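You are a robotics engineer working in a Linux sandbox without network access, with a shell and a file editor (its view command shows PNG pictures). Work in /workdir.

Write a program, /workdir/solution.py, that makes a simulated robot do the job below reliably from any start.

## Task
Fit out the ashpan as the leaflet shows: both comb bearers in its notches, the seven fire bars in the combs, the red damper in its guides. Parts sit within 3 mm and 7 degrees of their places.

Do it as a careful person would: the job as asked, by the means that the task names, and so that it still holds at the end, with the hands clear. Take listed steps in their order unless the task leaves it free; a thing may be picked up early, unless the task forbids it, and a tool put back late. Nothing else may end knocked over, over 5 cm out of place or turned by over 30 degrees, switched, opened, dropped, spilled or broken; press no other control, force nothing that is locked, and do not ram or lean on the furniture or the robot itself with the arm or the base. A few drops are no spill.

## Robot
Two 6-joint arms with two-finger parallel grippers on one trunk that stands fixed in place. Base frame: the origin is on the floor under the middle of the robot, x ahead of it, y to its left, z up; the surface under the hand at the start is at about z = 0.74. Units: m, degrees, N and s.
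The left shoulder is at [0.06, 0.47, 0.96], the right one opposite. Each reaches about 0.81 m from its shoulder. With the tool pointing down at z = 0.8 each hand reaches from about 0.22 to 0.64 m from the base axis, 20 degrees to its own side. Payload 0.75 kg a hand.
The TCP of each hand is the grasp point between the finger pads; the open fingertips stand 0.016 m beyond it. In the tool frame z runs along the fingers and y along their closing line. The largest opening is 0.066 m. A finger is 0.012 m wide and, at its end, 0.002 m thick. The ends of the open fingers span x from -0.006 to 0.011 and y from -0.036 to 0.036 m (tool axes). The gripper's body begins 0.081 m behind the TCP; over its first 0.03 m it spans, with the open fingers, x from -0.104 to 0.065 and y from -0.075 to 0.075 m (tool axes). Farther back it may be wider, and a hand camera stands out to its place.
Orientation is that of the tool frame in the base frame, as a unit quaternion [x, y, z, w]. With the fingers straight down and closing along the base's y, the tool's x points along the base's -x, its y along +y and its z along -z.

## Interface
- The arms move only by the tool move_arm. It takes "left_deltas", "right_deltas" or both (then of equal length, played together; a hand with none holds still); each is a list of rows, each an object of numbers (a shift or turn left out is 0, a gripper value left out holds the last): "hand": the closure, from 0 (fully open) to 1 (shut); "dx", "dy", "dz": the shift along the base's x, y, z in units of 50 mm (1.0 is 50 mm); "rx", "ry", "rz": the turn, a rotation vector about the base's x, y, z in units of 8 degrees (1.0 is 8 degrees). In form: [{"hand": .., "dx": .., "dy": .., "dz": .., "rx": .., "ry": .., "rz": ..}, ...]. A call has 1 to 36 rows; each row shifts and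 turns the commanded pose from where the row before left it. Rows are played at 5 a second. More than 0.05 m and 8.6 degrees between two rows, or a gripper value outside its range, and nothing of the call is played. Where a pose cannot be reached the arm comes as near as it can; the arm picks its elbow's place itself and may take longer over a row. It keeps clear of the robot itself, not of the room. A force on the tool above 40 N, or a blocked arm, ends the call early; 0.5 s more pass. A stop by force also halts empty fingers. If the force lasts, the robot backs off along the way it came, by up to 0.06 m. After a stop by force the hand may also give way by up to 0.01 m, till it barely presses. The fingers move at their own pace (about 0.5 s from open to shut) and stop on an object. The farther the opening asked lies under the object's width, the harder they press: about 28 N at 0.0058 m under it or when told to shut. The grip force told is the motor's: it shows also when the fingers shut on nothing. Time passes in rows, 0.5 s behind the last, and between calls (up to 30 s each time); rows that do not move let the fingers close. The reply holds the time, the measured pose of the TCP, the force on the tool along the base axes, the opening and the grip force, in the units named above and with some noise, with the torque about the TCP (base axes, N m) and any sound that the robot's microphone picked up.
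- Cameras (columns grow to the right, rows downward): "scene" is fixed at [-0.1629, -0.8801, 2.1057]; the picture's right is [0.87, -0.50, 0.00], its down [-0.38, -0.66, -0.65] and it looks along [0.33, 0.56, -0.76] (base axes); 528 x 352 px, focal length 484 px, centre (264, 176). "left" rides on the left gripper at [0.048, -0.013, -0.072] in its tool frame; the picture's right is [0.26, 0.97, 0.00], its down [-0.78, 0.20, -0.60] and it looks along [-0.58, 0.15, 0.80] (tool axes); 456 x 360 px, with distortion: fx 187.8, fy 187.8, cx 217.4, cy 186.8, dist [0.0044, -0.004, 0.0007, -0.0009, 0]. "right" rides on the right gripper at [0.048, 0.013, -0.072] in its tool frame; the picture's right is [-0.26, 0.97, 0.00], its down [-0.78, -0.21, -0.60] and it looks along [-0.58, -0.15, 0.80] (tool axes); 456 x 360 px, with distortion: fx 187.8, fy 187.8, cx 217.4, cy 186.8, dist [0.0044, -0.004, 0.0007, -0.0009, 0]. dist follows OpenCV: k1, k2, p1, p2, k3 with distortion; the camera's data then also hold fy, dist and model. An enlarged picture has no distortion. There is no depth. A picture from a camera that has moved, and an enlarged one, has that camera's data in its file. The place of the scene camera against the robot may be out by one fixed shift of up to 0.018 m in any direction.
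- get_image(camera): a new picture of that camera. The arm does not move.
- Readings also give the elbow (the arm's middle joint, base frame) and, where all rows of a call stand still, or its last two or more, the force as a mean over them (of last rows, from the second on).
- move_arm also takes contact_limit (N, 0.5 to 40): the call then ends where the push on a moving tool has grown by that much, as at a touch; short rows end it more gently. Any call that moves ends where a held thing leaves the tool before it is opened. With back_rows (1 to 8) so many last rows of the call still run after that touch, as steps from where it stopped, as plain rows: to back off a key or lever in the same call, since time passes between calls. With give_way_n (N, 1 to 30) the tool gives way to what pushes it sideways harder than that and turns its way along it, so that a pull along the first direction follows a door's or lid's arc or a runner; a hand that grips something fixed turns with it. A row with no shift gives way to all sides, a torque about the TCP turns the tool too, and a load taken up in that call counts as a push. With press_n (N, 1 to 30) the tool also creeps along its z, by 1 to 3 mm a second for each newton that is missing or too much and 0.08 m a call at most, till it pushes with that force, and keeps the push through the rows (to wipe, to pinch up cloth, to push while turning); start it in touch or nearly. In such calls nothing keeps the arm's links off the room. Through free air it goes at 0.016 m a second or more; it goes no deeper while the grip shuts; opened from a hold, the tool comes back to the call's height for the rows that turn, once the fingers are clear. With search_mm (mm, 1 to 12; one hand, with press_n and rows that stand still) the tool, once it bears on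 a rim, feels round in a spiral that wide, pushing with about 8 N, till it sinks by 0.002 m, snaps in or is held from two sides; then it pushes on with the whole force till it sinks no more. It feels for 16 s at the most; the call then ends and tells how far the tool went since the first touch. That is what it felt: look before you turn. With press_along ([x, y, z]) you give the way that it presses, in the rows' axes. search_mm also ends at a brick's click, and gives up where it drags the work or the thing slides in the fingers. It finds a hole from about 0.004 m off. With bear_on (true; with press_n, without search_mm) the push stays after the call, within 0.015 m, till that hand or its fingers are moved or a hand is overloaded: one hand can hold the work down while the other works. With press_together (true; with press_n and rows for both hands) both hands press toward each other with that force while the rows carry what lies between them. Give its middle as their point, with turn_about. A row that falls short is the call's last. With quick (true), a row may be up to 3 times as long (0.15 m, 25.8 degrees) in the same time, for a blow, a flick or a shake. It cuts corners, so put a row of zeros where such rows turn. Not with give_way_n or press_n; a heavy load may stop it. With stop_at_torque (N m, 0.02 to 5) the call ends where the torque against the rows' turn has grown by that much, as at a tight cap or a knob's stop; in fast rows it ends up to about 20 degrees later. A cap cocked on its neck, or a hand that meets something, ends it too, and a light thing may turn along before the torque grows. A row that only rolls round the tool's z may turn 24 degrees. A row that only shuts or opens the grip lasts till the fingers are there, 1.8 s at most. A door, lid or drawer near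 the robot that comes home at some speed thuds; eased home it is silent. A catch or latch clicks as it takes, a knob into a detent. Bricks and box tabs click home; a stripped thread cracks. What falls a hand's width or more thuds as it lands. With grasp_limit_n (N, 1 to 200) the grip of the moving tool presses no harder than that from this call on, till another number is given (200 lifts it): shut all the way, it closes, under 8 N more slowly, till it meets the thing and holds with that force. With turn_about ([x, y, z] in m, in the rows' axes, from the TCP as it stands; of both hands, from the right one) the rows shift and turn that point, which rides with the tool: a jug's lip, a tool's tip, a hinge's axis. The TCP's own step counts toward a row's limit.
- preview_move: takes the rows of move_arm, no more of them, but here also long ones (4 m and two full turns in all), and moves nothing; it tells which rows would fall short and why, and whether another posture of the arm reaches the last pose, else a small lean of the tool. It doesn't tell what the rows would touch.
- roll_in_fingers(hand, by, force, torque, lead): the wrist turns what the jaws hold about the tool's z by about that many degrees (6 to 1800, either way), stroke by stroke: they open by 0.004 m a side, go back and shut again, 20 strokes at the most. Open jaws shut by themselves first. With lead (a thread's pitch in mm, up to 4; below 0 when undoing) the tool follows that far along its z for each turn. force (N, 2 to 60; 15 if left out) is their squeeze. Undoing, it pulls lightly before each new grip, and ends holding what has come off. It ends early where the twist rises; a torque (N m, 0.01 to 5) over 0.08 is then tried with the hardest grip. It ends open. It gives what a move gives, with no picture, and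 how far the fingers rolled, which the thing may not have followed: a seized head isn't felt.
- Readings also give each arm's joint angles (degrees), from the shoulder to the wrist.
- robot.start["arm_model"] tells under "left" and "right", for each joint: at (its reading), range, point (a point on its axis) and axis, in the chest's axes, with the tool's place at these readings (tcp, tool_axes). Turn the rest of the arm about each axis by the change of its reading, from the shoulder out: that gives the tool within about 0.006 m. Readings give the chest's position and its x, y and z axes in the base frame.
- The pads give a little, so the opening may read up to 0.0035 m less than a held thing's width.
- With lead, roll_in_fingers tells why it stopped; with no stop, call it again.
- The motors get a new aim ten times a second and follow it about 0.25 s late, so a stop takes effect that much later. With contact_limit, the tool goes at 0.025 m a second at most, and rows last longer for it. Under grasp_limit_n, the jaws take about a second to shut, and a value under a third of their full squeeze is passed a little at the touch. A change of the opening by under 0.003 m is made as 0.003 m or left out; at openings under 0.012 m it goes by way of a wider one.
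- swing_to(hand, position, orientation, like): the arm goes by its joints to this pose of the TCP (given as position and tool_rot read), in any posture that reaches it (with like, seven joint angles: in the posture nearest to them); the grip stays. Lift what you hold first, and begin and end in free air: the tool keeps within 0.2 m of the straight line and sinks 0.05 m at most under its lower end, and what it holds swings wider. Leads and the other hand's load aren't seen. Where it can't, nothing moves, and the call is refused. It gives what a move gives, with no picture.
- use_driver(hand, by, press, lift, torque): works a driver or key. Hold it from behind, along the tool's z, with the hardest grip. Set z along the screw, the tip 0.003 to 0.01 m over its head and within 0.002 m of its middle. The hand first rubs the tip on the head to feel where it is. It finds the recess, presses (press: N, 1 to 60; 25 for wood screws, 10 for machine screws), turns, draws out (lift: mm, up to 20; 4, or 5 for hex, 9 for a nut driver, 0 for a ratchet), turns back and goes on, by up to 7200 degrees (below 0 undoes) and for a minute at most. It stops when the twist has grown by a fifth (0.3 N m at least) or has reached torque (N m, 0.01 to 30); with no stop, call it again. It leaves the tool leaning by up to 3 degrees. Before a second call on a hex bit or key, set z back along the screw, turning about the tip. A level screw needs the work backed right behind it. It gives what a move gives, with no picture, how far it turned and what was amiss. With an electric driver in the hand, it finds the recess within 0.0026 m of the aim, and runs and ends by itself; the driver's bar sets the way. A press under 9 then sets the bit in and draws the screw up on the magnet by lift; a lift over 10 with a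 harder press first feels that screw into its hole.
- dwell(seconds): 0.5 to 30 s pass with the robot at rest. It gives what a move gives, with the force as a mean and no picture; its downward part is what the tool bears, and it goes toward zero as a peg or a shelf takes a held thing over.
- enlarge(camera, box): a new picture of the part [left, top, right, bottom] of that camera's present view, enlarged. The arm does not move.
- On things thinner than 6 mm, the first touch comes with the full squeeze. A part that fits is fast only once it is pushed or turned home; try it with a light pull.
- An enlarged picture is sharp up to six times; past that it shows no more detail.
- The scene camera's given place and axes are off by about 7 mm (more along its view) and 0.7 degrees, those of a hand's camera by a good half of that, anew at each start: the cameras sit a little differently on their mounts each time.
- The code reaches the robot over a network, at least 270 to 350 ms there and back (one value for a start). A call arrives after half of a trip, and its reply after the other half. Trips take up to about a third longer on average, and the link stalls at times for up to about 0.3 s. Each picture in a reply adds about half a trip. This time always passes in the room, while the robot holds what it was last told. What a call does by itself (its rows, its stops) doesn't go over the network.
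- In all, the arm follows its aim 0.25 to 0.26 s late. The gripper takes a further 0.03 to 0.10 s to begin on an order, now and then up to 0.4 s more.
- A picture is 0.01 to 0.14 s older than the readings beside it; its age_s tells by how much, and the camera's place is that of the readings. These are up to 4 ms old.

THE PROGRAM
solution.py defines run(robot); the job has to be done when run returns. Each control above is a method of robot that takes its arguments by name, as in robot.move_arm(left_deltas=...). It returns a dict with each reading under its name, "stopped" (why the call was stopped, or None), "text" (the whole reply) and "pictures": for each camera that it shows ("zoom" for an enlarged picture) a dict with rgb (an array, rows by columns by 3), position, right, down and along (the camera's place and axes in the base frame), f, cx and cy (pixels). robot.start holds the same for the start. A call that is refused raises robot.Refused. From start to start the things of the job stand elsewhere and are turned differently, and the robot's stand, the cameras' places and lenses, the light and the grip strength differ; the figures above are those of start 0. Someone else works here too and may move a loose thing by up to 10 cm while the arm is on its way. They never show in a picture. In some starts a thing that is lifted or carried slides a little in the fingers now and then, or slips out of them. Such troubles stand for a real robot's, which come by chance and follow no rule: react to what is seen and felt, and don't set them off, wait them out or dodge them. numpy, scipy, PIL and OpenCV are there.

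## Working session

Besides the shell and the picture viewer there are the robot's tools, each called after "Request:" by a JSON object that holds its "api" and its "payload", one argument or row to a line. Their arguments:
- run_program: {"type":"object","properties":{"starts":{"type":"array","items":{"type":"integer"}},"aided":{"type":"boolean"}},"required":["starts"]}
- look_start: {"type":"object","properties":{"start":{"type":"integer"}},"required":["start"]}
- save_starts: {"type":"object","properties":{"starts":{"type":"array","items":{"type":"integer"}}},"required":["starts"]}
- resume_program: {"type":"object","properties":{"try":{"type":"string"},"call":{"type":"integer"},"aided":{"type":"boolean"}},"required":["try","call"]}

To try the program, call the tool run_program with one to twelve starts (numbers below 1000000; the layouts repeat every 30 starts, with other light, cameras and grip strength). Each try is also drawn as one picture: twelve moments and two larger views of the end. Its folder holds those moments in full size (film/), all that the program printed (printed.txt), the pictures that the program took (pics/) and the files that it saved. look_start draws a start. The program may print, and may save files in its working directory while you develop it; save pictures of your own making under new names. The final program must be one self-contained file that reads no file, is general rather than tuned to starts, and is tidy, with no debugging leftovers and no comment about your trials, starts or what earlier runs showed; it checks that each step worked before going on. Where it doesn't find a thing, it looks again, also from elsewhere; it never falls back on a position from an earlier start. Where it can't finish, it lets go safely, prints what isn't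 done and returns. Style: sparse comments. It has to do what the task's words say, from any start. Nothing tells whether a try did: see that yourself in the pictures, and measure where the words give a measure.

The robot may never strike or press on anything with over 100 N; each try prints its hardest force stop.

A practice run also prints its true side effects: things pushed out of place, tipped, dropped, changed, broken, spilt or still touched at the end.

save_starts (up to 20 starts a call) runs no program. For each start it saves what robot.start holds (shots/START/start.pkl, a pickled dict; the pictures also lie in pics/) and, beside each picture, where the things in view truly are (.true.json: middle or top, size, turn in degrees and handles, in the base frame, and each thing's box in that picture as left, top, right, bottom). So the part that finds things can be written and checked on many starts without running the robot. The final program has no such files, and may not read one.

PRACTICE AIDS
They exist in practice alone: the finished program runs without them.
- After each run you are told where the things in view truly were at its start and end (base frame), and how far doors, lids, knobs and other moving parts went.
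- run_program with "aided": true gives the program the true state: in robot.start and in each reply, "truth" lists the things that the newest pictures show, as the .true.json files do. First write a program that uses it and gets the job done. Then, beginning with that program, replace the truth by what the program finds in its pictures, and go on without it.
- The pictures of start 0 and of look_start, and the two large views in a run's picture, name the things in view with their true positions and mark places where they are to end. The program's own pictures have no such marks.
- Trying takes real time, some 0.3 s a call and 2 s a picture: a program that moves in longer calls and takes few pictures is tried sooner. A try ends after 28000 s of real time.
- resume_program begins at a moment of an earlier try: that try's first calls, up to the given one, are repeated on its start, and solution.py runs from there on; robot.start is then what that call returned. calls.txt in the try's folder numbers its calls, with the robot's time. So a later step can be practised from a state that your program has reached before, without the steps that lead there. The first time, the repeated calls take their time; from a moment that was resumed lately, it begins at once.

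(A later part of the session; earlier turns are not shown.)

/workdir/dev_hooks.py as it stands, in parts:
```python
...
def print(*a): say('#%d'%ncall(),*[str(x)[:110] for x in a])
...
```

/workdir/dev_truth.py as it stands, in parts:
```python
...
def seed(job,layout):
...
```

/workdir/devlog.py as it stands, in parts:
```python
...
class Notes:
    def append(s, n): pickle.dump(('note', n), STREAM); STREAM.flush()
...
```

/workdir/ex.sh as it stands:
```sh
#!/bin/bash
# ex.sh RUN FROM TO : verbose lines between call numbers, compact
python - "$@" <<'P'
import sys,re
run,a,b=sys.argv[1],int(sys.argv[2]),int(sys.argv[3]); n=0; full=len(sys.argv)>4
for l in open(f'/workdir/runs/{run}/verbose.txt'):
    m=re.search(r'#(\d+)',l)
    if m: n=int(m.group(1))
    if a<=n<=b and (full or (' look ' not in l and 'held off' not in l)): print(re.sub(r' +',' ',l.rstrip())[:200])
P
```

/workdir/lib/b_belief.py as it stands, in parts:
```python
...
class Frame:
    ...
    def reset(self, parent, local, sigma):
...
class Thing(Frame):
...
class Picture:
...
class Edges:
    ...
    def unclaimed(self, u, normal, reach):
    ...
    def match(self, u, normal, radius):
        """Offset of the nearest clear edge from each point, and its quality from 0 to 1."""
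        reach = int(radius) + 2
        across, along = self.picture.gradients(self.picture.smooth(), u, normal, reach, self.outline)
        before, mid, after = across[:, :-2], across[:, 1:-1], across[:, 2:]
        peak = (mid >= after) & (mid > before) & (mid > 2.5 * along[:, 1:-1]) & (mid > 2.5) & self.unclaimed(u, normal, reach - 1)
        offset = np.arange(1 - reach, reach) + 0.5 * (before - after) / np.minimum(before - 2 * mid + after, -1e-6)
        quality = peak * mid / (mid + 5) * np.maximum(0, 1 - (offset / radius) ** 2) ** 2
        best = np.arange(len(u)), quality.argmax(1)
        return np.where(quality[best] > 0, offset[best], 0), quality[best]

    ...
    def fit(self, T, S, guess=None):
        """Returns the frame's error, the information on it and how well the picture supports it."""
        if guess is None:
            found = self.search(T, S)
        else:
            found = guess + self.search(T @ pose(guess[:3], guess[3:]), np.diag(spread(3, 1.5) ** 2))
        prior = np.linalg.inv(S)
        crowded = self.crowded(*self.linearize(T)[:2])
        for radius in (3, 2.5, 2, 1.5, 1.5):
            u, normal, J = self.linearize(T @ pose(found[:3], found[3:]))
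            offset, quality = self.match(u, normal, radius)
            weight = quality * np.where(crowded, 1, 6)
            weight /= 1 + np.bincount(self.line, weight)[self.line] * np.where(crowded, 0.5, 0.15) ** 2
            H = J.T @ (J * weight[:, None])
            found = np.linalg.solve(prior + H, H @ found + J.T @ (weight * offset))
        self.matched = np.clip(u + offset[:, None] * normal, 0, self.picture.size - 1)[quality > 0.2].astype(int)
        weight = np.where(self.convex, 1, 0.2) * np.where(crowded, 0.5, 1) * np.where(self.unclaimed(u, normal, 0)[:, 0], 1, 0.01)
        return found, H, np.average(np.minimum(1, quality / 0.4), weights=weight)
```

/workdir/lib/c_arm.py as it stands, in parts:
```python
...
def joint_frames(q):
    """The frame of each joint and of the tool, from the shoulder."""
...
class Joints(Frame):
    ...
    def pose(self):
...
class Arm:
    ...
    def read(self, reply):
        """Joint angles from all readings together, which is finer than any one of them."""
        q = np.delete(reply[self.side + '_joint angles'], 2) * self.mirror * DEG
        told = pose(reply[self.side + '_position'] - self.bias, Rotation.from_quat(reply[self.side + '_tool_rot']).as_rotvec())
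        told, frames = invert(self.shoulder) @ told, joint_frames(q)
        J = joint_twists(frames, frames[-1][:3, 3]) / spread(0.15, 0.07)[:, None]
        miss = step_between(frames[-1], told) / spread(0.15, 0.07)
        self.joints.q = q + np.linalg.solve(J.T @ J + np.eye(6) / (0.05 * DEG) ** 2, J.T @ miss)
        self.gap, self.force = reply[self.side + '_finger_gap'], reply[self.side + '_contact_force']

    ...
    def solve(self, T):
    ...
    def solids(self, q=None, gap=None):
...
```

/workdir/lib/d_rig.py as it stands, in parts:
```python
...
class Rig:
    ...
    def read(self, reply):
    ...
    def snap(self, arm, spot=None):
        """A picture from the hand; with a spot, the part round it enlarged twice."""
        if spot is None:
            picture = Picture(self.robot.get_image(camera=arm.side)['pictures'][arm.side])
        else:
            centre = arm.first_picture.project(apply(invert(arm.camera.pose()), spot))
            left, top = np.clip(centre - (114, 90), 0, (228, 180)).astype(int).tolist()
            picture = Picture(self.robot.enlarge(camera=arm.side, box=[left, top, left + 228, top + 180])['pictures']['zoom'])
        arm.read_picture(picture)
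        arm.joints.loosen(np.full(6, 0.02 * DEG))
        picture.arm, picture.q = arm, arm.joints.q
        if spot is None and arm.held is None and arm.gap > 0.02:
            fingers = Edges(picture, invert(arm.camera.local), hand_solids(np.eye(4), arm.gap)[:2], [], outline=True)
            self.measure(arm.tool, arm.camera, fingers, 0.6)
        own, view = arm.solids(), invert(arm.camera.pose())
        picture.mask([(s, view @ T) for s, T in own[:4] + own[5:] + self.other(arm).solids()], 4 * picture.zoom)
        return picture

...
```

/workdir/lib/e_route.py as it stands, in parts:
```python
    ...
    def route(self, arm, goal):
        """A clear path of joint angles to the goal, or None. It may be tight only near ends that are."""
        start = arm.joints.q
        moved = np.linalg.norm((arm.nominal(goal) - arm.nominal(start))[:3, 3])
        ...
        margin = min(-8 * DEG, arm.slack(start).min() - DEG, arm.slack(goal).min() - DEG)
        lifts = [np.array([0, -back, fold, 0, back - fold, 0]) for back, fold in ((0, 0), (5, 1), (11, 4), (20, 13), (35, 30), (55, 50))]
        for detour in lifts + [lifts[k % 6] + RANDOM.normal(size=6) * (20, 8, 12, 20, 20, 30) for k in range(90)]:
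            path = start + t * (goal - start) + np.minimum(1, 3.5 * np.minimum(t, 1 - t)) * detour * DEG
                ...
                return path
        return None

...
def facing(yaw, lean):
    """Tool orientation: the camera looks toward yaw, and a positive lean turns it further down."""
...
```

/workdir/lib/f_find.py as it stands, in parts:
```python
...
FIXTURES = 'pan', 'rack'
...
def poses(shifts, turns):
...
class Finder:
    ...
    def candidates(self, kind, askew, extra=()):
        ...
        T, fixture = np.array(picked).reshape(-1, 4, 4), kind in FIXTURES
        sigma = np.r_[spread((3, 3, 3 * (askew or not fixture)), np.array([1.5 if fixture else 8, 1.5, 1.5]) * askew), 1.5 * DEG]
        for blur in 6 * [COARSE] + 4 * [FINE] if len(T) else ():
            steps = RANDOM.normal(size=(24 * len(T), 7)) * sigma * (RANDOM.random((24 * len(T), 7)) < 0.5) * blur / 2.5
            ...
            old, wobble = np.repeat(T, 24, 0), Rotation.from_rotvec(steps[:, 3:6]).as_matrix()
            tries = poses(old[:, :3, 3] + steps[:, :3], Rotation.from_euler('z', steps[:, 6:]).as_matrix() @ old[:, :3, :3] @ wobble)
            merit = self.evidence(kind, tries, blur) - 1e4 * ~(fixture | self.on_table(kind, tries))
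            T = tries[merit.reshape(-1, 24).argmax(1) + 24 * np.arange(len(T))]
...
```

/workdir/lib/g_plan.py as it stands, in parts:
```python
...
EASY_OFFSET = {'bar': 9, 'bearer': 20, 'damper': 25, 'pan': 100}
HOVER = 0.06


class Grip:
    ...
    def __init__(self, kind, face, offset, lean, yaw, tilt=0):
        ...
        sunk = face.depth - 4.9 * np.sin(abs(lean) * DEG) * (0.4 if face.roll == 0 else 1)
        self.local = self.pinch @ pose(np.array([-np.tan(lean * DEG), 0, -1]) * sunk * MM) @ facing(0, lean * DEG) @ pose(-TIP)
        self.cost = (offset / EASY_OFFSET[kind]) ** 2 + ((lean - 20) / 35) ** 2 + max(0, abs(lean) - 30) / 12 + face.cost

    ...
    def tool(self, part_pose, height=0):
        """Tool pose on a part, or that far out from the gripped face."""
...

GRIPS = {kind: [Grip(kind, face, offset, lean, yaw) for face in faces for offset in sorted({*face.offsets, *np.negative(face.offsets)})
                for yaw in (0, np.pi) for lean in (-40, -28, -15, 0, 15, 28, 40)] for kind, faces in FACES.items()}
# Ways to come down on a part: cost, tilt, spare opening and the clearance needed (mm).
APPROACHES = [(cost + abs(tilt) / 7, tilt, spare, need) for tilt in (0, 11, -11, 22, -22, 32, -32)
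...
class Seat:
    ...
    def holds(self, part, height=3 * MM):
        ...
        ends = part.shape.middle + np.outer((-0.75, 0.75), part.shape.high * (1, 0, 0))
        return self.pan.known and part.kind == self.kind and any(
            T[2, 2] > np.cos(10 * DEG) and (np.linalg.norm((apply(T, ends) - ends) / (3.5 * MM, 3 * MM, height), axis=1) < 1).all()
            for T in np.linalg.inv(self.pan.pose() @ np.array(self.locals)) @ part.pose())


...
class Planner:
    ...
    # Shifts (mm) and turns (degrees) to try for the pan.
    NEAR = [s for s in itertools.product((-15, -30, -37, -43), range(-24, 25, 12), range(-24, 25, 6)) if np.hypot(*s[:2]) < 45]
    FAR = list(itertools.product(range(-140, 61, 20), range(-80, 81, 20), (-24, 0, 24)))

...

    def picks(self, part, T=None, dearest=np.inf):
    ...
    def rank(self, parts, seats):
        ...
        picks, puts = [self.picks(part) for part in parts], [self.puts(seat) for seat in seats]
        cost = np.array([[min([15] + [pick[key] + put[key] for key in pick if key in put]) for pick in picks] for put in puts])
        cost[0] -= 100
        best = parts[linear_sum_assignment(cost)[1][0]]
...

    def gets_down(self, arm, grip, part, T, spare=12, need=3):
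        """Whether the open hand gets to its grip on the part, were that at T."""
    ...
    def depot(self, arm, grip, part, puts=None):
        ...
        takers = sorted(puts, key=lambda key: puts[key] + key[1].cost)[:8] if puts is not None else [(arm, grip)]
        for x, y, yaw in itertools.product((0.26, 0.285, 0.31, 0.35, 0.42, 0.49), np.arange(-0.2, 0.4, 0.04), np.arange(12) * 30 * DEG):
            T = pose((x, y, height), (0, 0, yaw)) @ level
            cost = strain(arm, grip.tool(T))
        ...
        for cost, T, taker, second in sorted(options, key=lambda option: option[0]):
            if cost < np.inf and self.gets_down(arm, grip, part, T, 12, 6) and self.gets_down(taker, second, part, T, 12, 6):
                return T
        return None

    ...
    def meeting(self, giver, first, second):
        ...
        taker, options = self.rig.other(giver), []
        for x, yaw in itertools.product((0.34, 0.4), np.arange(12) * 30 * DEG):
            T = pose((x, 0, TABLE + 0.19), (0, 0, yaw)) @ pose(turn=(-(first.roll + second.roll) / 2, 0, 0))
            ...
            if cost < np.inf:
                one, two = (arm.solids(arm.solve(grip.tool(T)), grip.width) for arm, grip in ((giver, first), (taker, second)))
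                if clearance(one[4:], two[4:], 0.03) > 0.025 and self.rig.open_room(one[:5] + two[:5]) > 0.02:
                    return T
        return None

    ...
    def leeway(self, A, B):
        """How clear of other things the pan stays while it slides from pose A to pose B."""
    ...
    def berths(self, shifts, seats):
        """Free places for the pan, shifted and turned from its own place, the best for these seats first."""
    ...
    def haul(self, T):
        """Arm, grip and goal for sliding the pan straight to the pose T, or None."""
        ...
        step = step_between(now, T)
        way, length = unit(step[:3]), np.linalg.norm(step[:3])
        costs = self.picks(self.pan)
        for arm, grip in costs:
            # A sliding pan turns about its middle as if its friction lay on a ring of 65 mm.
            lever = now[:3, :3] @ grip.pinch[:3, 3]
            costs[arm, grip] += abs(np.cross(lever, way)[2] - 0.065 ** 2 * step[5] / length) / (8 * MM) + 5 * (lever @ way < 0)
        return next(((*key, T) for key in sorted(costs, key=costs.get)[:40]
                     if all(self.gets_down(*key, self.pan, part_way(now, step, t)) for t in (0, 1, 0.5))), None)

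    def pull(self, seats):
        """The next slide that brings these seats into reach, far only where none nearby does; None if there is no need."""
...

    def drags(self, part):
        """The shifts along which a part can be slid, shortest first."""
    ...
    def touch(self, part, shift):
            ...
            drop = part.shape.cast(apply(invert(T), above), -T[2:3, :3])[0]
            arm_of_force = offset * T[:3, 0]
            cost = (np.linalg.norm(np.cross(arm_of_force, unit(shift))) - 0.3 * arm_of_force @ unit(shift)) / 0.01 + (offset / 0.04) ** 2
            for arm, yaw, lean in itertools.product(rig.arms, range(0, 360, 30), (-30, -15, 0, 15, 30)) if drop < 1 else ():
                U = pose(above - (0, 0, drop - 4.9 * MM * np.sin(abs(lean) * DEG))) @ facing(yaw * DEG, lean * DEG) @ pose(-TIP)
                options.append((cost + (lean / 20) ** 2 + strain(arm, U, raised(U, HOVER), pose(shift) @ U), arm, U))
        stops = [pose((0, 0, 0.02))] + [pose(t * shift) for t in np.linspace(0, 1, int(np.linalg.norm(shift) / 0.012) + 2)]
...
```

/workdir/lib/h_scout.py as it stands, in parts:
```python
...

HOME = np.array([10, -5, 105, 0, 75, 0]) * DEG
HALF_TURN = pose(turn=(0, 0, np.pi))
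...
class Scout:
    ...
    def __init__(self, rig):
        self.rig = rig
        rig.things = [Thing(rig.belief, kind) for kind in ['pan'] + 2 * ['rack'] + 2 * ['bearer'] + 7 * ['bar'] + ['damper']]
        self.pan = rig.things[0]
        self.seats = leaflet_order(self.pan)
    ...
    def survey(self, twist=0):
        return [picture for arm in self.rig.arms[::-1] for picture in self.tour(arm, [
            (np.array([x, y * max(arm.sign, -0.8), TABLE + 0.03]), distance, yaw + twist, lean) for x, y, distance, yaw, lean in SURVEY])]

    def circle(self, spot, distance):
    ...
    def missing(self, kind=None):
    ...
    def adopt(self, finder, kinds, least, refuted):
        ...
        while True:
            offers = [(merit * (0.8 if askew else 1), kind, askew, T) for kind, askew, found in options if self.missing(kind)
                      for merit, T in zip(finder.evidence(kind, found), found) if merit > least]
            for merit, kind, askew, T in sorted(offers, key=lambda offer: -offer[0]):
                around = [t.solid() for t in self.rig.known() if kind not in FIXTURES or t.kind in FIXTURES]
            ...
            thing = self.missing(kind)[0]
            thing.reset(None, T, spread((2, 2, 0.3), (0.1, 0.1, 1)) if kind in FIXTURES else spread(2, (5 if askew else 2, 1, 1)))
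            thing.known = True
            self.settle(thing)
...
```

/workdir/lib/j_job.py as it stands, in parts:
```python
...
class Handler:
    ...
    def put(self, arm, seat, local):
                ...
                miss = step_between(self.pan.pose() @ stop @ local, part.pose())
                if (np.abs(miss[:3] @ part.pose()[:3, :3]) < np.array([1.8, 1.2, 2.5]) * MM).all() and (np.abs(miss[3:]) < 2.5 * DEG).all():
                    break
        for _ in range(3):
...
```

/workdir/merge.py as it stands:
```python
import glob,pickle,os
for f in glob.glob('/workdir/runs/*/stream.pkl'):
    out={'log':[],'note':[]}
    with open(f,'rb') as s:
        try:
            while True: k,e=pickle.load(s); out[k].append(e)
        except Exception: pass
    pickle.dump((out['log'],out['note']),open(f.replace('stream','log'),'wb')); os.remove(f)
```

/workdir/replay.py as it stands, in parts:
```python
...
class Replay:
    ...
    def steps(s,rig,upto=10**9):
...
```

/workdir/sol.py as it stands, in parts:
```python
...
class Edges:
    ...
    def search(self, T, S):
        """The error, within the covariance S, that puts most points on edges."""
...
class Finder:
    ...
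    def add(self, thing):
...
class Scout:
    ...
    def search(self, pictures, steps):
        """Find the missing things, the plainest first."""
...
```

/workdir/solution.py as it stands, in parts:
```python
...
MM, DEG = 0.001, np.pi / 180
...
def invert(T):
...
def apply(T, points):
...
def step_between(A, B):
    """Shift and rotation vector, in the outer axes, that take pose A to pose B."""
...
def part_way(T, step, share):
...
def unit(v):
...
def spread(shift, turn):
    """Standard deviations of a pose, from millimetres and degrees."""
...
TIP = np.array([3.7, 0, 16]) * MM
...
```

```bash
cd /workdir; cp -r lib old030_lib; python3 - <<'P'
def sub(f,a,b):
    s=open('lib/'+f).read(); assert s.count(a)==1,(f,a,s.count(a)); open('lib/'+f,'w').write(s.replace(a,b))
sub('b_belief.py','''        peak = (mid >= after) & (mid > before) & (mid > 2.5 * along[:, 1:-1]) & (mid > 2.5) & self.unclaimed(u, normal, reach - 1)
''','''        peak = (mid >= after) & (mid > before) & (mid > 2.5 * along[:, 1:-1]) & (mid > 2.5)
        peak &= self.unclaimed(u, normal, reach - 1)
''')
sub('b_belief.py','''        weight = np.where(self.convex, 1, 0.2) * np.where(crowded, 0.5, 1) * np.where(self.unclaimed(u, normal, 0)[:, 0], 1, 0.01)
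''','''        weight = np.where(self.convex, 1, 0.2) * np.where(crowded, 0.5, 1)
        weight *= np.where(self.unclaimed(u, normal, 0)[:, 0], 1, 0.01)
''')
sub('c_arm.py','''        told = pose(reply[self.side + '_position'] - self.bias, Rotation.from_quat(reply[self.side + '_tool_rot']).as_rotvec())
        told, frames = invert(self.shoulder) @ told, joint_frames(q)
''','''        turn = Rotation.from_quat(reply[self.side + '_tool_rot']).as_rotvec()
        told, frames = invert(self.shoulder) @ pose(reply[self.side + '_position'] - self.bias, turn), joint_frames(q)
''')
sub('d_rig.py','''            picture = Picture(self.robot.enlarge(camera=arm.side, box=[left, top, left + 228, top + 180])['pictures']['zoom'])
''','''            reply = self.robot.enlarge(camera=arm.side, box=[left, top, left + 228, top + 180])
            picture = Picture(reply['pictures']['zoom'])
''')
sub('e_route.py','''fold, 0]) for back, fold in ((0, 0)''','''fold, 0])
                 for back, fold in ((0, 0)''')
sub('f_find.py','''        sigma = np.r_[spread((3, 3, 3 * (askew or not fixture)), np.array([1.5 if fixture else 8, 1.5, 1.5]) * askew), 1.5 * DEG]
''','''        tilts = np.array([1.5 if fixture else 8, 1.5, 1.5]) * askew
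        sigma = np.r_[spread((3, 3, 3 * (askew or not fixture)), tilts), 1.5 * DEG]
''')
sub('f_find.py','''            tries = poses(old[:, :3, 3] + steps[:, :3], Rotation.from_euler('z', steps[:, 6:]).as_matrix() @ old[:, :3, :3] @ wobble)
''','''            swivel = Rotation.from_euler('z', steps[:, 6:]).as_matrix()
            tries = poses(old[:, :3, 3] + steps[:, :3], swivel @ old[:, :3, :3] @ wobble)
''')
sub('g_plan.py','''        self.local = self.pinch @ pose(np.array([-np.tan(lean * DEG), 0, -1]) * sunk * MM) @ facing(0, lean * DEG) @ pose(-TIP)
''','''        tips = np.array([-np.tan(lean * DEG), 0, -1]) * sunk * MM
        self.local = self.pinch @ pose(tips) @ facing(0, lean * DEG) @ pose(-TIP)
''')
sub('g_plan.py','''for face in faces for offset in sorted({*face.offsets, *np.negative(face.offsets)})
''','''for face in faces
                for offset in sorted({*face.offsets, *np.negative(face.offsets)})
''')
sub('g_plan.py','''        return self.pan.known and part.kind == self.kind and any(
            T[2, 2] > np.cos(10 * DEG) and (np.linalg.norm((apply(T, ends) - ends) / (3.5 * MM, 3 * MM, height), axis=1) < 1).all()
''','''        play = 3.5 * MM, 3 * MM, height
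        return self.pan.known and part.kind == self.kind and any(
            T[2, 2] > np.cos(10 * DEG) and (np.linalg.norm((apply(T, ends) - ends) / play, axis=1) < 1).all()
''')
sub('g_plan.py','''range(-24, 25, 6)) if np.hypot(*s[:2]) < 45]''','''range(-24, 25, 6))
            if np.hypot(*s[:2]) < 45]''')
sub('g_plan.py','''if key in put]) for pick in picks] for put in puts])''','''if key in put]) for pick in picks]
                         for put in puts])''')
sub('g_plan.py','''        for x, y, yaw in itertools.product((0.26, 0.285, 0.31, 0.35, 0.42, 0.49), np.arange(-0.2, 0.4, 0.04), np.arange(12) * 30 * DEG):
''','''        for x, y, yaw in itertools.product((0.26, 0.285, 0.31, 0.35, 0.42, 0.49), np.arange(-0.2, 0.4, 0.04), COMPASS):
''')
sub('g_plan.py','''itertools.product((0.34, 0.4), np.arange(12) * 30 * DEG)''','''itertools.product((0.34, 0.4), COMPASS)''')
sub('g_plan.py','''HOVER = 0.06
''','''HOVER = 0.06
COMPASS = np.arange(12) * 30 * DEG
''')
sub('g_plan.py','''            if cost < np.inf and self.gets_down(arm, grip, part, T, 12, 6) and self.gets_down(taker, second, part, T, 12, 6):
''','''            if cost < np.inf and all(self.gets_down(*key, part, T, 12, 6) for key in ((arm, grip), (taker, second))):
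''')
sub('g_plan.py','''                one, two = (arm.solids(arm.solve(grip.tool(T)), grip.width) for arm, grip in ((giver, first), (taker, second)))
''','''                one, two = (arm.solids(arm.solve(grip.tool(T)), grip.width)
                            for arm, grip in ((giver, first), (taker, second)))
''')
sub('g_plan.py','''            # A sliding pan turns about its middle as if its friction lay on a ring of 65 mm.
            lever = now[:3, :3] @ grip.pinch[:3, 3]
            costs[arm, grip] += abs(np.cross(lever, way)[2] - 0.065 ** 2 * step[5] / length) / (8 * MM) + 5 * (lever @ way < 0)
''','''            lever = now[:3, :3] @ grip.pinch[:3, 3]
            costs[arm, grip] += abs(np.cross(lever, way)[2] - aside) / (8 * MM) + 5 * (lever @ way < 0)
''')
sub('g_plan.py','''        way, length = unit(step[:3]), np.linalg.norm(step[:3])
        costs = self.picks(self.pan)
''','''        # A sliding pan turns about its middle as if its friction lay on a ring of 65 mm.
        aside = 0.065 ** 2 * step[5] / np.linalg.norm(step[:3])
        way, costs = unit(step[:3]), self.picks(self.pan)
''')
s=open('lib/g_plan.py').read()
a=s.index("    def pull(self, seats):"); b=s.index("    def drags(self, part):")
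s=s[:a]+'''    def legs(self, T):
        """The goals of first slides after which the pan has a free straight way to the pose T."""
        now = self.pan.pose()
        for x, y, yaw in (1, 1, 1), (0, 1, 0), (1, 0, 0), (0, 1, 1), (1, 0, 1):
            via = part_way(now, step_between(now, T) * (x, y, 0, 0, 0, yaw), 1)
            if np.linalg.norm((via - now)[:3, 3]) > 8 * MM and min(self.leeway(now, via), self.leeway(via, T)) > 2 * MM:
                yield via

    def pull(self, seats):
        """The next slide to bring these seats into reach, a far one only where no near one does; or None."""
        trouble = self.trouble(self.pan.pose(), seats)
        if trouble < (5 if self.pan_home is None else 10):
            return None
        goals = (T for shifts in [self.NEAR] + [self.FAR] * (trouble == self.BEYOND)
                 for T in self.berths(shifts, seats)[:12] if self.trouble(T, seats) < trouble - 1.5)
        return next(filter(None, (self.haul(via) for T in goals for via in self.legs(T))), None)

'''+s[b:]
open('lib/g_plan.py','w').write(s)
sub('g_plan.py','''            arm_of_force = offset * T[:3, 0]
            cost = (np.linalg.norm(np.cross(arm_of_force, unit(shift))) - 0.3 * arm_of_force @ unit(shift)) / 0.01 + (offset / 0.04) ** 2
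''','''            lever, way = offset * T[:3, 0], unit(shift)
            cost = (np.linalg.norm(np.cross(lever, way)) - 0.3 * lever @ way) / 0.01 + (offset / 0.04) ** 2
''')
sub('g_plan.py','''                U = pose(above - (0, 0, drop - 4.9 * MM * np.sin(abs(lean) * DEG))) @ facing(yaw * DEG, lean * DEG) @ pose(-TIP)
''','''                tips = above - (0, 0, drop - 4.9 * MM * np.sin(abs(lean) * DEG))
                U = pose(tips) @ facing(yaw * DEG, lean * DEG) @ pose(-TIP)
''')
sub('h_scout.py','''        rig.things = [Thing(rig.belief, kind) for kind in ['pan'] + 2 * ['rack'] + 2 * ['bearer'] + 7 * ['bar'] + ['damper']]
''','''        rig.things = [Thing(rig.belief, kind) for kind, count in STOCK.items() for _ in range(count)]
''')
sub('h_scout.py','''HOME = np.array(''','''STOCK = {'pan': 1, 'rack': 2, 'bearer': 2, 'bar': 7, 'damper': 1}
HOME = np.array(''')
sub('h_scout.py''',''', distance, yaw + twist, lean) for x, y,''',''', distance, yaw + twist, lean)
            for x, y,''')
sub('h_scout.py','''            offers = [(merit * (0.8 if askew else 1), kind, askew, T) for kind, askew, found in options if self.missing(kind)
''','''            offers = [(merit * (0.8 if askew else 1), kind, askew, T)
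                      for kind, askew, found in options if self.missing(kind)
''')
sub('h_scout.py','''            thing.reset(None, T, spread((2, 2, 0.3), (0.1, 0.1, 1)) if kind in FIXTURES else spread(2, (5 if askew else 2, 1, 1)))
''','''            sigma = spread((2, 2, 0.3), (0.1, 0.1, 1)) if kind in FIXTURES else spread(2, (5 if askew else 2, 1, 1))
            thing.reset(None, T, sigma)
''')
sub('j_job.py','''                if (np.abs(miss[:3] @ part.pose()[:3, :3]) < np.array([1.8, 1.2, 2.5]) * MM).all() and (np.abs(miss[3:]) < 2.5 * DEG).all():
''','''                if (np.abs(np.r_[miss[:3] @ part.pose()[:3, :3], miss[3:]]) < spread((1.8, 1.2, 2.5), 2.5)).all():
''')
P
./mk.sh; awk 'length>124' solution.py | wc -l; (python3 t_pull2.py "[(8,0),(18,0),(18,1),(18,2),(5,2)]" > /tmp/p1.txt & python3 t_plan.py "[1,25]" > /tmp/p2.txt; wait); cat /tmp/p1.txt /tmp/p2.txt | cut -c1-400; ./mk.sh dev_hooks.py devlog.py
python3 -c "
import random; random.seed(5)
print([ (30*random.randrange(1000,33000)+L) for L in (4,6,7,10,12,13,16,17,19,20,22,23,24,26,27,28,29)])"
```

```text
0
8 0 6s at [553.  37.] yaw 68 tr 20.0 | PULL l r0 o36 l15 sw0 [-43.   0.  -6.] -> 2.9 
18 0 6s at [576.  -5.] yaw 5 tr 20.0 | PULL l r0 o-48 l28 sw90 [-43.  12.  18.] -> 2.5 
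18 1 6s at [612. -88.] yaw 12 tr 20.0 | PULL r r0 o-24 l40 sw0 [-60.  80.  24.] -> 3.4 
18 2 16s at [646. -57.] yaw 12 tr 20.0 | PULL r r0 o-12 l-40 sw180 [-80.  60.  24.] -> 3.7 
5 2 2s at [272. -11.] yaw -9 tr 20.0 | PULL l r0 o-48 l15 sw-90 [40. 20.  0.] -> 0.2 
1 11s r o0 l15 | r o-21 l28 | l o0 l15 | l o0 l15 | l o0 l15 | l o0 l15 | l o0 l28 t-32 | r o0 l15 | r o0 l15 | r o0 l15
25 21s r o-21 l28 | r o0 l15 | r o0 l15 | l o15 l28 | l o0 l28 | l o0 l15 | l o0 l15 | l o0 l15 | DRAG r at [  0.    -5.34 -13.25] by [-71.96   2.51   0.  ] 6s | r r82 o7 l0 => o28 l-40 | r o-8 l28
[642334, 281106, 759187, 382450, 811692, 708733, 956476, 857237, 757339, 670970, 936682, 551063, 58524, 856106, 487737, 792808, 957359]
```

Request:
{"api": "run_program", "payload": {
  "starts": [642334,281106,759187,382450,811692,708733,956476,857237]
}}

```text
start 642334: the program ran to its end; ended at 785 s after 428 calls; force stops 0; side effects: none; picture: runs/031_start642334/film.png
truly, at the start (base frame, m): ashpan middle [0.451, -0.061, 0.765], turned 5.0 degrees; comb bearer middle [0.445, -0.257, 0.775], turned 0.0 degrees; comb bearer middle [0.445, -0.29, 0.775], turned 0.0 degrees; fire bar middle [0.445, 0.213, 0.764], turned 0.0 degrees; fire bar middle [0.445, 0.18, 0.764], turned 0.0 degrees; fire bar middle [0.445, 0.147, 0.764], turned 0.0 degrees; fire bar middle [0.37, 0.304, 0.754], turned 33.0 degrees; fire bar middle [0.445, 0.081, 0.764], turned 0.0 degrees; fire bar middle [0.445, -0.191, 0.764], turned 0.0 degrees; fire bar middle [0.445, -0.224, 0.764], turned 0.0 degrees; damper slide middle [0.445, -0.323, 0.782], turned 0.0 degrees; firegrate leaflet middle [0.737, -0.086, 0.873], turned -69.0 degrees
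truly, at the end (base frame, m): ashpan middle [0.451, -0.061, 0.765], turned 5.0 degrees; comb bearer middle [0.456, -0.122, 0.782], turned -175.0 degrees; comb bearer middle [0.443, 0.007, 0.782], turned -175.0 degrees; fire bar middle [0.428, -0.06, 0.788], turned -85.0 degrees; fire bar middle [0.449, -0.057, 0.788], turned -84.0 degrees; fire bar middle [0.407, -0.062, 0.788], turned -84.0 degrees; fire bar middle [0.471, -0.055, 0.788], turned 95.0 degrees; fire bar middle [0.386, -0.063, 0.788], turned -85.0 degrees; fire bar middle [0.491, -0.053, 0.788], turned 96.0 degrees; fire bar middle [0.513, -0.05, 0.788], turned -85.0 degrees; damper slide middle [0.458, -0.151, 0.778], turned -175.0 degrees; scrap tray middle [0.625, 0.52, 0.754], turned -90.0 degrees
#128 Looking again: something is in the way of the bearer
#428 All parts are in their places.

start 281106: the program ran to its end; ended at 660 s after 393 calls; force stops 0; side effects: none; picture: runs/031_start281106/film.png
truly, at the start (base frame, m): ashpan middle [0.433, 0.047, 0.765], turned -101.0 degrees; comb bearer middle [0.395, -0.157, 0.775], turned 0.0 degrees; comb bearer middle [0.395, -0.19, 0.775], turned 0.0 degrees; fire bar middle [0.449, 0.435, 0.754], turned 123.0 degrees; fire bar middle [0.395, 0.28, 0.764], turned 0.0 degrees; fire bar middle [0.395, 0.247, 0.764], turned 0.0 degrees; fire bar middle [0.395, 0.214, 0.764], turned 0.0 degrees; fire bar middle [0.395, 0.181, 0.764], turned 0.0 degrees; fire bar middle [0.395, -0.091, 0.764], turned 0.0 degrees; fire bar middle [0.395, -0.124, 0.764], turned 0.0 degrees; damper slide middle [0.395, -0.223, 0.782], turned 0.0 degrees
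truly, at the end (base frame, m): ashpan middle [0.433, 0.047, 0.765], turned -101.0 degrees; comb bearer middle [0.374, 0.06, 0.782], turned -101.0 degrees; comb bearer middle [0.501, 0.034, 0.782], turned -101.0 degrees; fire bar middle [0.445, 0.089, 0.788], turned -11.0 degrees; fire bar middle [0.439, 0.047, 0.788], turned 168.0 degrees; fire bar middle [0.432, 0.026, 0.788], turned 169.0 degrees; fire bar middle [0.443, 0.068, 0.788], turned 169.0 degrees; fire bar middle [0.449, 0.109, 0.788], turned 169.0 degrees; fire bar middle [0.43, 0.006, 0.788], turned -11.0 degrees; fire bar middle [0.426, -0.015, 0.788], turned 169.0 degrees; damper slide middle [0.345, 0.064, 0.778], turned -101.0 degrees; scrap tray middle [0.575, 0.62, 0.754], turned -90.0 degrees
#393 All parts are in their places.

start 759187: the program ran to its end; ended at 698 s after 412 calls; force stops 0; side effects: none; picture: runs/031_start759187/film.png
truly, at the start (base frame, m): ashpan middle [0.38, -0.011, 0.765], turned -171.0 degrees; comb bearer middle [0.395, -0.207, 0.775], turned 0.0 degrees; comb bearer middle [0.395, -0.24, 0.775], turned 0.0 degrees; fire bar middle [0.391, 0.298, 0.754], turned 179.0 degrees; fire bar middle [0.368, 0.368, 0.754], turned 30.0 degrees; fire bar middle [0.395, 0.197, 0.764], turned 0.0 degrees; fire bar middle [0.395, 0.164, 0.764], turned 0.0 degrees; fire bar middle [0.395, 0.131, 0.764], turned 0.0 degrees; fire bar middle [0.395, -0.141, 0.764], turned 0.0 degrees; fire bar middle [0.395, -0.174, 0.764], turned 0.0 degrees; damper slide middle [0.395, -0.273, 0.782], turned 0.0 degrees; firegrate leaflet middle [0.685, -0.06, 0.873], turned -90.0 degrees
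truly, at the end (base frame, m): ashpan middle [0.381, -0.01, 0.765], turned -171.0 degrees; comb bearer middle [0.392, -0.078, 0.782], turned -171.0 degrees; comb bearer middle [0.372, 0.05, 0.782], turned -171.0 degrees; fire bar middle [0.424, -0.008, 0.788], turned -81.0 degrees; fire bar middle [0.445, -0.005, 0.788], turned 99.0 degrees; fire bar middle [0.362, -0.017, 0.788], turned 99.0 degrees; fire bar middle [0.403, -0.012, 0.788], turned 99.0 degrees; fire bar middle [0.383, -0.015, 0.788], turned -81.0 degrees; fire bar middle [0.341, -0.019, 0.788], turned -81.0 degrees; fire bar middle [0.32, -0.023, 0.788], turned -81.0 degrees; damper slide middle [0.367, 0.079, 0.778], turned -171.0 degrees; scrap tray middle [0.575, 0.57, 0.754], turned -90.0 degrees
#192 Looking again: a part has slipped from the fingers
#412 All parts are in their places.

start 382450: the program ran to its end; ended at 670 s after 393 calls; force stops 0; side effects: none; picture: runs/031_start382450/film.png
truly, at the start (base frame, m): ashpan middle [0.309, 0.053, 0.765], turned 5.0 degrees; comb bearer middle [0.345, -0.157, 0.775], turned 0.0 degrees; comb bearer middle [0.345, -0.19, 0.775], turned 0.0 degrees; fire bar middle [0.345, 0.313, 0.764], turned 0.0 degrees; fire bar middle [0.345, 0.28, 0.764], turned 0.0 degrees; fire bar middle [0.345, 0.247, 0.764], turned 0.0 degrees; fire bar middle [0.345, 0.214, 0.764], turned 0.0 degrees; fire bar middle [0.345, 0.181, 0.764], turned 0.0 degrees; fire bar middle [0.345, -0.091, 0.764], turned 0.0 degrees; fire bar middle [0.345, -0.124, 0.764], turned 0.0 degrees; damper slide middle [0.345, -0.223, 0.782], turned 0.0 degrees; firegrate leaflet middle [0.663, 0.144, 0.873], turned -73.0 degrees
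truly, at the end (base frame, m): ashpan middle [0.309, 0.053, 0.765], turned 5.0 degrees; comb bearer middle [0.315, -0.008, 0.782], turned -175.0 degrees; comb bearer middle [0.303, 0.121, 0.782], turned -175.0 degrees; fire bar middle [0.35, 0.059, 0.788], turned 95.0 degrees; fire bar middle [0.267, 0.054, 0.788], turned -85.0 degrees; fire bar middle [0.371, 0.062, 0.788], turned 95.0 degrees; fire bar middle [0.329, 0.059, 0.788], turned 95.0 degrees; fire bar middle [0.246, 0.051, 0.788], turned 95.0 degrees; fire bar middle [0.309, 0.057, 0.788], turned -85.0 degrees; fire bar middle [0.288, 0.055, 0.788], turned -85.0 degrees; damper slide middle [0.316, -0.037, 0.778], turned -175.0 degrees; scrap tray middle [0.525, 0.62, 0.754], turned -90.0 degrees; firegrate leaflet middle [0.663, 0.144, 0.873], turned -73.0 degrees
#393 All parts are in their places.

start 811692: the program ran to its end; ended at 646 s after 384 calls; force stops 0; side effects: none; picture: runs/031_start811692/film.png
truly, at the start (base frame, m): ashpan middle [0.358, -0.007, 0.765], turned -80.0 degrees; comb bearer middle [0.395, -0.207, 0.775], turned 0.0 degrees; comb bearer middle [0.395, -0.24, 0.775], turned 0.0 degrees; fire bar middle [0.445, 0.338, 0.754], turned 113.0 degrees; fire bar middle [0.395, 0.23, 0.764], turned 0.0 degrees; fire bar middle [0.395, 0.197, 0.764], turned 0.0 degrees; fire bar middle [0.395, 0.164, 0.764], turned 0.0 degrees; fire bar middle [0.395, 0.131, 0.764], turned 0.0 degrees; fire bar middle [0.395, -0.141, 0.764], turned 0.0 degrees; fire bar middle [0.395, -0.174, 0.764], turned 0.0 degrees; damper slide middle [0.395, -0.273, 0.782], turned 0.0 degrees; firegrate leaflet middle [0.702, -0.022, 0.873], turned -107.0 degrees
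truly, at the end (base frame, m): ashpan middle [0.358, -0.007, 0.765], turned -80.0 degrees; comb bearer middle [0.297, -0.017, 0.782], turned -80.0 degrees; comb bearer middle [0.425, 0.005, 0.782], turned -80.0 degrees; fire bar middle [0.366, -0.026, 0.788], turned 10.0 degrees; fire bar middle [0.355, 0.036, 0.788], turned -170.0 degrees; fire bar middle [0.359, 0.016, 0.788], turned -170.0 degrees; fire bar middle [0.362, -0.005, 0.788], turned -170.0 degrees; fire bar middle [0.35, 0.057, 0.788], turned 10.0 degrees; fire bar middle [0.373, -0.068, 0.788], turned -170.0 degrees; fire bar middle [0.369, -0.046, 0.788], turned -170.0 degrees; damper slide middle [0.269, -0.022, 0.778], turned -80.0 degrees; scrap tray middle [0.575, 0.57, 0.754], turned -90.0 degrees
#384 All parts are in their places.

start 708733: the program ran to its end; ended at 661 s after 390 calls; force stops 0; side effects: none; picture: runs/031_start708733/film.png
truly, at the start (base frame, m): ashpan middle [0.489, -0.005, 0.765], turned 21.0 degrees; comb bearer middle [0.395, -0.207, 0.775], turned 0.0 degrees; comb bearer middle [0.395, -0.24, 0.775], turned 0.0 degrees; fire bar middle [0.461, 0.365, 0.754], turned -35.0 degrees; fire bar middle [0.395, 0.23, 0.764], turned 0.0 degrees; fire bar middle [0.395, 0.197, 0.764], turned 0.0 degrees; fire bar middle [0.395, 0.164, 0.764], turned 0.0 degrees; fire bar middle [0.395, 0.131, 0.764], turned 0.0 degrees; fire bar middle [0.395, -0.141, 0.764], turned 0.0 degrees; fire bar middle [0.395, -0.174, 0.764], turned 0.0 degrees; damper slide middle [0.395, -0.273, 0.782], turned 0.0 degrees
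truly, at the end (base frame, m): ashpan middle [0.489, -0.005, 0.765], turned 21.0 degrees; comb bearer middle [0.51, -0.063, 0.782], turned -159.0 degrees; comb bearer middle [0.465, 0.059, 0.782], turned -160.0 degrees; fire bar middle [0.507, 0.006, 0.788], turned 110.0 degrees; fire bar middle [0.468, -0.01, 0.788], turned 110.0 degrees; fire bar middle [0.487, -0.002, 0.788], turned 110.0 degrees; fire bar middle [0.527, 0.012, 0.788], turned 110.0 degrees; fire bar middle [0.547, 0.021, 0.788], turned -70.0 degrees; fire bar middle [0.448, -0.017, 0.788], turned 110.0 degrees; fire bar middle [0.428, -0.023, 0.788], turned -70.0 degrees; damper slide middle [0.521, -0.09, 0.778], turned -159.0 degrees; scrap tray middle [0.575, 0.57, 0.754], turned -90.0 degrees
#390 All parts are in their places.

start 956476: the program ran to its end; ended at 711 s after 411 calls; force stops 0; side effects: none; picture: runs/031_start956476/film.png
truly, at the start (base frame, m): ashpan middle [0.385, -0.002, 0.765], turned -6.0 degrees; comb bearer middle [0.395, -0.207, 0.775], turned 0.0 degrees; comb bearer middle [0.395, -0.24, 0.775], turned 0.0 degrees; fire bar middle [0.395, 0.263, 0.764], turned 0.0 degrees; fire bar middle [0.395, 0.23, 0.764], turned 0.0 degrees; fire bar middle [0.395, 0.197, 0.764], turned 0.0 degrees; fire bar middle [0.395, 0.164, 0.764], turned 0.0 degrees; fire bar middle [0.476, 0.381, 0.754], turned 48.0 degrees; fire bar middle [0.395, -0.141, 0.764], turned 0.0 degrees; fire bar middle [0.434, -0.307, 0.754], turned 175.0 degrees; damper slide middle [0.395, -0.273, 0.782], turned 0.0 degrees
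truly, at the end (base frame, m): ashpan middle [0.385, -0.002, 0.765], turned -6.0 degrees; comb bearer middle [0.379, -0.064, 0.782], turned 174.0 degrees; comb bearer middle [0.392, 0.066, 0.782], turned 174.0 degrees; fire bar middle [0.406, 0.0, 0.788], turned 84.0 degrees; fire bar middle [0.385, 0.001, 0.788], turned 84.0 degrees; fire bar middle [0.343, 0.005, 0.788], turned 84.0 degrees; fire bar middle [0.322, 0.009, 0.788], turned 84.0 degrees; fire bar middle [0.364, 0.003, 0.788], turned 84.0 degrees; fire bar middle [0.448, -0.005, 0.788], turned -96.0 degrees; fire bar middle [0.427, -0.003, 0.788], turned 84.0 degrees; damper slide middle [0.375, -0.092, 0.778], turned 174.0 degrees; scrap tray middle [0.575, 0.57, 0.754], turned -90.0 degrees
#111 Looking again: comb bearer 1 does not go down into its place
#411 All parts are in their places.

start 857237: the program ran to its end; ended at 672 s after 398 calls; force stops 0; side effects: none; picture: runs/031_start857237/film.png
truly, at the start (base frame, m): ashpan middle [0.477, 0.013, 0.765], turned -83.0 degrees; comb bearer middle [0.471, -0.109, 0.752], turned -2.0 degrees; comb bearer middle [0.445, -0.24, 0.775], turned 0.0 degrees; fire bar middle [0.621, 0.288, 0.754], turned -136.0 degrees; fire bar middle [0.445, 0.23, 0.764], turned 0.0 degrees; fire bar middle [0.445, 0.197, 0.764], turned 0.0 degrees; fire bar middle [0.445, 0.164, 0.764], turned 0.0 degrees; fire bar middle [0.445, 0.131, 0.764], turned 0.0 degrees; fire bar middle [0.445, -0.141, 0.764], turned 0.0 degrees; fire bar middle [0.445, -0.174, 0.764], turned 0.0 degrees; damper slide middle [0.445, -0.273, 0.782], turned 0.0 degrees
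truly, at the end (base frame, m): ashpan middle [0.477, 0.013, 0.765], turned -83.0 degrees; comb bearer middle [0.546, 0.022, 0.782], turned -83.0 degrees; comb bearer middle [0.416, 0.007, 0.782], turned -83.0 degrees; fire bar middle [0.481, 0.015, 0.788], turned -173.0 degrees; fire bar middle [0.484, -0.005, 0.788], turned -174.0 degrees; fire bar middle [0.478, 0.036, 0.788], turned -174.0 degrees; fire bar middle [0.473, 0.078, 0.788], turned 6.0 degrees; fire bar middle [0.475, 0.057, 0.788], turned 6.0 degrees; fire bar middle [0.487, -0.027, 0.788], turned 6.0 degrees; fire bar middle [0.488, -0.048, 0.788], turned 7.0 degrees; damper slide middle [0.388, 0.004, 0.778], turned -84.0 degrees; scrap tray middle [0.625, 0.57, 0.754], turned -90.0 degrees
#398 All parts are in their places.
```

```bash
cd /workdir; python3 merge.py >/dev/null 2>&1; cat > measure.py <<'P'
"""measure.py < pasted end lines ("START pan x y yaw; bearers; bars; damper" as x,y,z,yaw groups)"""
import sys,re,numpy as np
for line in sys.stdin:
    if not line.strip(): continue
    name,rest=line.split(':',1)
    g=[list(map(float,p.split())) for p in rest.split(';')]
    (px,py,pz,pa),parts=g[0],g[1:]; a=np.radians(pa); R=np.array([[np.cos(a),np.sin(a)],[-np.sin(a),np.cos(a)]])
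    seats=[(0,-65,782,0),(0,65,782,0)]+[(21*i,0,788,90) for i in range(-3,4)]+[(0,-93.3,778,0)]
    worst=[0,0]; used=set()
    for k,(x,y,z,yaw) in enumerate(parts):
        p=np.r_[R@[x-px,y-py]+(0,-3.5),z]; idx=range(2) if k<2 else range(2,9) if k<9 else [9]
        i=min(idx,key=lambda i:np.linalg.norm(p-seats[i][:3])); used.add(i)
        worst=np.maximum(worst,[np.linalg.norm(p-seats[i][:3]),abs((yaw-pa-seats[i][3]+90)%180-90)])
    print(name,'seats filled',len(used),'worst %.1f mm %.0f deg'%tuple(worst))
P
python3 measure.py <<'E'
642334: 451 -61 765 5; 456 -122 782 -175; 443 7 782 -175; 428 -60 788 -85; 449 -57 788 -84; 407 -62 788 -84; 471 -55 788 95; 386 -63 788 -85; 491 -53 788 96; 513 -50 788 -85; 458 -151 778 -175
281106: 433 47 765 -101; 374 60 782 -101; 501 34 782 -101; 445 89 788 -11; 439 47 788 168; 432 26 788 169; 443 68 788 169; 449 109 788 169; 430 6 788 -11; 426 -15 788 169; 345 64 778 -101
759187: 381 -10 765 -171; 392 -78 782 -171; 372 50 782 -171; 424 -8 788 -81; 445 -5 788 99; 362 -17 788 99; 403 -12 788 99; 383 -15 788 -81; 341 -19 788 -81; 320 -23 788 -81; 367 79 778 -171
857237: 477 13 765 -83; 546 22 782 -83; 416 7 782 -83; 481 15 788 -173; 484 -5 788 -174; 478 36 788 -174; 473 78 788 6; 475 57 788 6; 487 -27 788 6; 488 -48 788 7; 388 4 778 -84
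E
./ex.sh 031_start642334 118 129 | cut -c1-150; echo; ./ex.sh 031_start956476 92 112 | cut -c1-150; ./ex.sh 031_start956476 112 145 | grep -E "PUT|seat|reach|SEAT"| cut -c1-150
```

```text
642334 seats filled 10 worst 2.1 mm 1 deg
281106 seats filled 10 worst 2.8 mm 1 deg
759187 seats filled 10 worst 2.1 mm 0 deg
857237 seats filled 10 worst 2.6 mm 1 deg
 held [ 0.08 -0.01 0.2 -0.04 -0.1 -0.12] doubt [0.14 0.12 0.17 0.21 0.13 0.1 ]
 to seat [-1.14 -0.61 51.2 -0.9 -0.2 -0.22]
 #122 reach r z 66.4 miss [-0.19 -2.18 -1.84] F [-3.8 -5. 0.2] gap 7.8
 held [ 0.15 0.04 0.12 0.03 0. -0.09] doubt [0.13 0.11 0.17 0.21 0.13 0.1 ]
 to seat [ 0.75 2.08 10.44 0.43 -0.09 -0.21]
 #125 reach r z 66.5 miss [-0.08 0.61 0.65] F [-1.2 -1.1 -2.7] gap 7.8
 held [ 0.07 0.06 0.33 -0.03 -0. -0.16] doubt [0.13 0.11 0.16 0.2 0.13 0.1 ]
 to seat [-0.37 -0.8 14.46 -0.16 -0.05 0.02]
 #128 reach r z 54.3 miss [1.17 1.84 9.07] F [-2.3 -3.1 7.9] gap 7.8
!! #128 Looking again: something is in the way of the bearer
BACK_OFF #128 left
BACK_OFF #128 right
 #129 reach r z 123.4 miss [-0.41 -0.62 -2.46] F [-0.3 0.8 -3.9] gap 7.8

 held [-0.95 -0.06 0.38 0.38 0.11 -0.06] doubt [0.17 0.17 0.31 0.26 0.37 0.16]
PUT #92 comb bearer 1 right
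 watch (array([-0.01, -0.79, -0.61]), np.float64(0.32))
 held [-0.77 -0.04 0.55 0.13 0.2 -0.14] doubt [0.14 0.13 0.19 0.21 0.14 0.11]
 to seat [ 0.25 0.89 49.65 0.35 -0.29 -0.03]
 #97 reach r z 66.0 miss [-1.19 -1.6 -1.38] F [ 0.4 -0.2 -1.5] gap 8.0
 held [-0.83 0.02 0.43 0.26 0.19 -0.15] doubt [0.14 0.12 0.19 0.21 0.15 0.11]
 to seat [-0.73 -1.82 11.24 -0.33 -0.02 -0.02]
 #100 reach r z 66.1 miss [-0.18 -0.07 -0.54] F [-0.3 -1.2 -3.9] gap 8.0
 held [-0.8 0.07 0.43 0.24 0.21 -0.14] doubt [0.14 0.12 0.18 0.21 0.15 0.11]
 to seat [ 0.09 0.04 12.52 0.13 0.04 0.02]
 #103 reach r z 54.1 miss [1.38 1.31 8.58] F [-3.5 -3.2 11.1] gap 8.0
 held [-0.72 0.09 0.57 0.09 0.31 -0. ] doubt [0.14 0.11 0.19 0.21 0.15 0.11]
 to seat [ 1.14 1.5 9.72 0.48 -0.78 0.51]
 #106 reach r z 54.0 miss [1.06 1.08 4.93] F [-2.5 -3.9 1.8] gap 8.0
 held [-0.63 0.06 0.65 0.03 3.56 0.21] doubt [0.13 0.11 0.17 0.21 0.15 0.11]
 to seat [ 1.07 1.5 6. 0.55 -3.69 0.47]
 #109 reach r z 54.2 miss [0.99 1.06 4.6 ] F [-2.9 -4.3 3.3] gap 8.0
 held [-0.56 0.07 0.93 -0.02 6.77 0.22] doubt [0.14 0.12 0.18 0.21 0.15 0.11]
 to seat [ 1.21 1.49 6.17 0.23 -3.78 0.56]
!! #111 Looking again: comb bearer 1 does not go down into its place
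BACK_OFF #111 left
BACK_OFF #111 right
 #112 reach r z 119.1 miss [-0.14 -1.41 -1.02] F [-0.1 0.7 -3.9] gap 8.0
 #112 reach r z 119.1 miss [-0.14 -1.41 -1.02] F [-0.1 0.7 -3.9] gap 8.0
PUT #132 comb bearer 1 right
 to seat [ 1.76 2.72 51.01 0.39 -0.73 0.1 ]
 #138 reach r z 66.2 miss [-0.13 1.43 0.57] F [-0.3 1. -0.7] gap 8.0
 to seat [ 0.29 1.17 13.07 0.04 -0.18 -0.09]
 #141 reach r z 54.4 miss [ 0.41 -0.03 -0.07] F [0.9 1.1 1. ] gap 8.0
 to seat [ 0.49 0.03 0.97 0.19 -0.04 -0.05]
 #145 reach r z 113.8 miss [-0.03 -0.21 -0.56] F [-0.5 -0.4 -2.5] gap 13.7
```

```bash
cd /workdir; python3 - <<'P'
import glob,re,numpy as np
rows={'bearer':[],'bar':[],'damper':[]}
for f in glob.glob('runs/02[6-9]_*/verbose.txt')+glob.glob('runs/03*/verbose.txt'):
    cur=None; last=None
    for l in open(f):
        if l.startswith('PUT'): cur='bearer' if 'bearer' in l else 'bar' if 'bar' in l else 'damper'; last=None; n=0
        m=re.search(r'reach (\w) z +([\d.]+) miss \[([^\]]*)\] F \[([^\]]*)\]',l)
        if cur and m:
            z=float(m.group(2))
            if last is not None and last-z>8 and cur!='damper' and last-z<16:
                rows[cur].append([m.group(1)=='l']+list(map(float,m.group(3).split()))+list(map(float,m.group(4).split())))
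            last=z
        if 'SEATED' in l or '!!' in l or ' gap ' in l[:14]: cur=None
np.set_printoptions(precision=2,suppress=True)
for k in('bearer','bar'):
    a=np.array(rows[k])
    for s in(0,1):
        b=a[a[:,0]==s]; print(k,'rl'[s],len(b),'mean',b[:,1:].mean(0),'sd',b[:,1:].std(0),'z>4:',(b[:,3]>4).sum(),'z>8',(b[:,3]>8).sum())
P
```

```text
bearer r 50 mean [ 0.37  0.31  1.62 -2.08 -2.    0.12] sd [0.58 0.78 2.34 2.07 2.18 2.43] z>4: 5 z>8 3
bearer l 15 mean [ 0.21  0.04  1.79 -2.55  1.57  0.73] sd [0.83 0.5  2.77 2.34 1.93 2.37] z>4: 2 z>8 1
bar r 52 mean [ 0.3   0.18  0.73 -0.77 -1.16 -1.03] sd [0.62 0.73 1.11 1.87 2.5  0.89] z>4: 1 z>8 0
bar l 159 mean [ 0.2  -0.06  0.7  -0.4   0.65 -0.87] sd [0.68 0.69 1.28 1.64 1.8  0.87] z>4: 3 z>8 0
```

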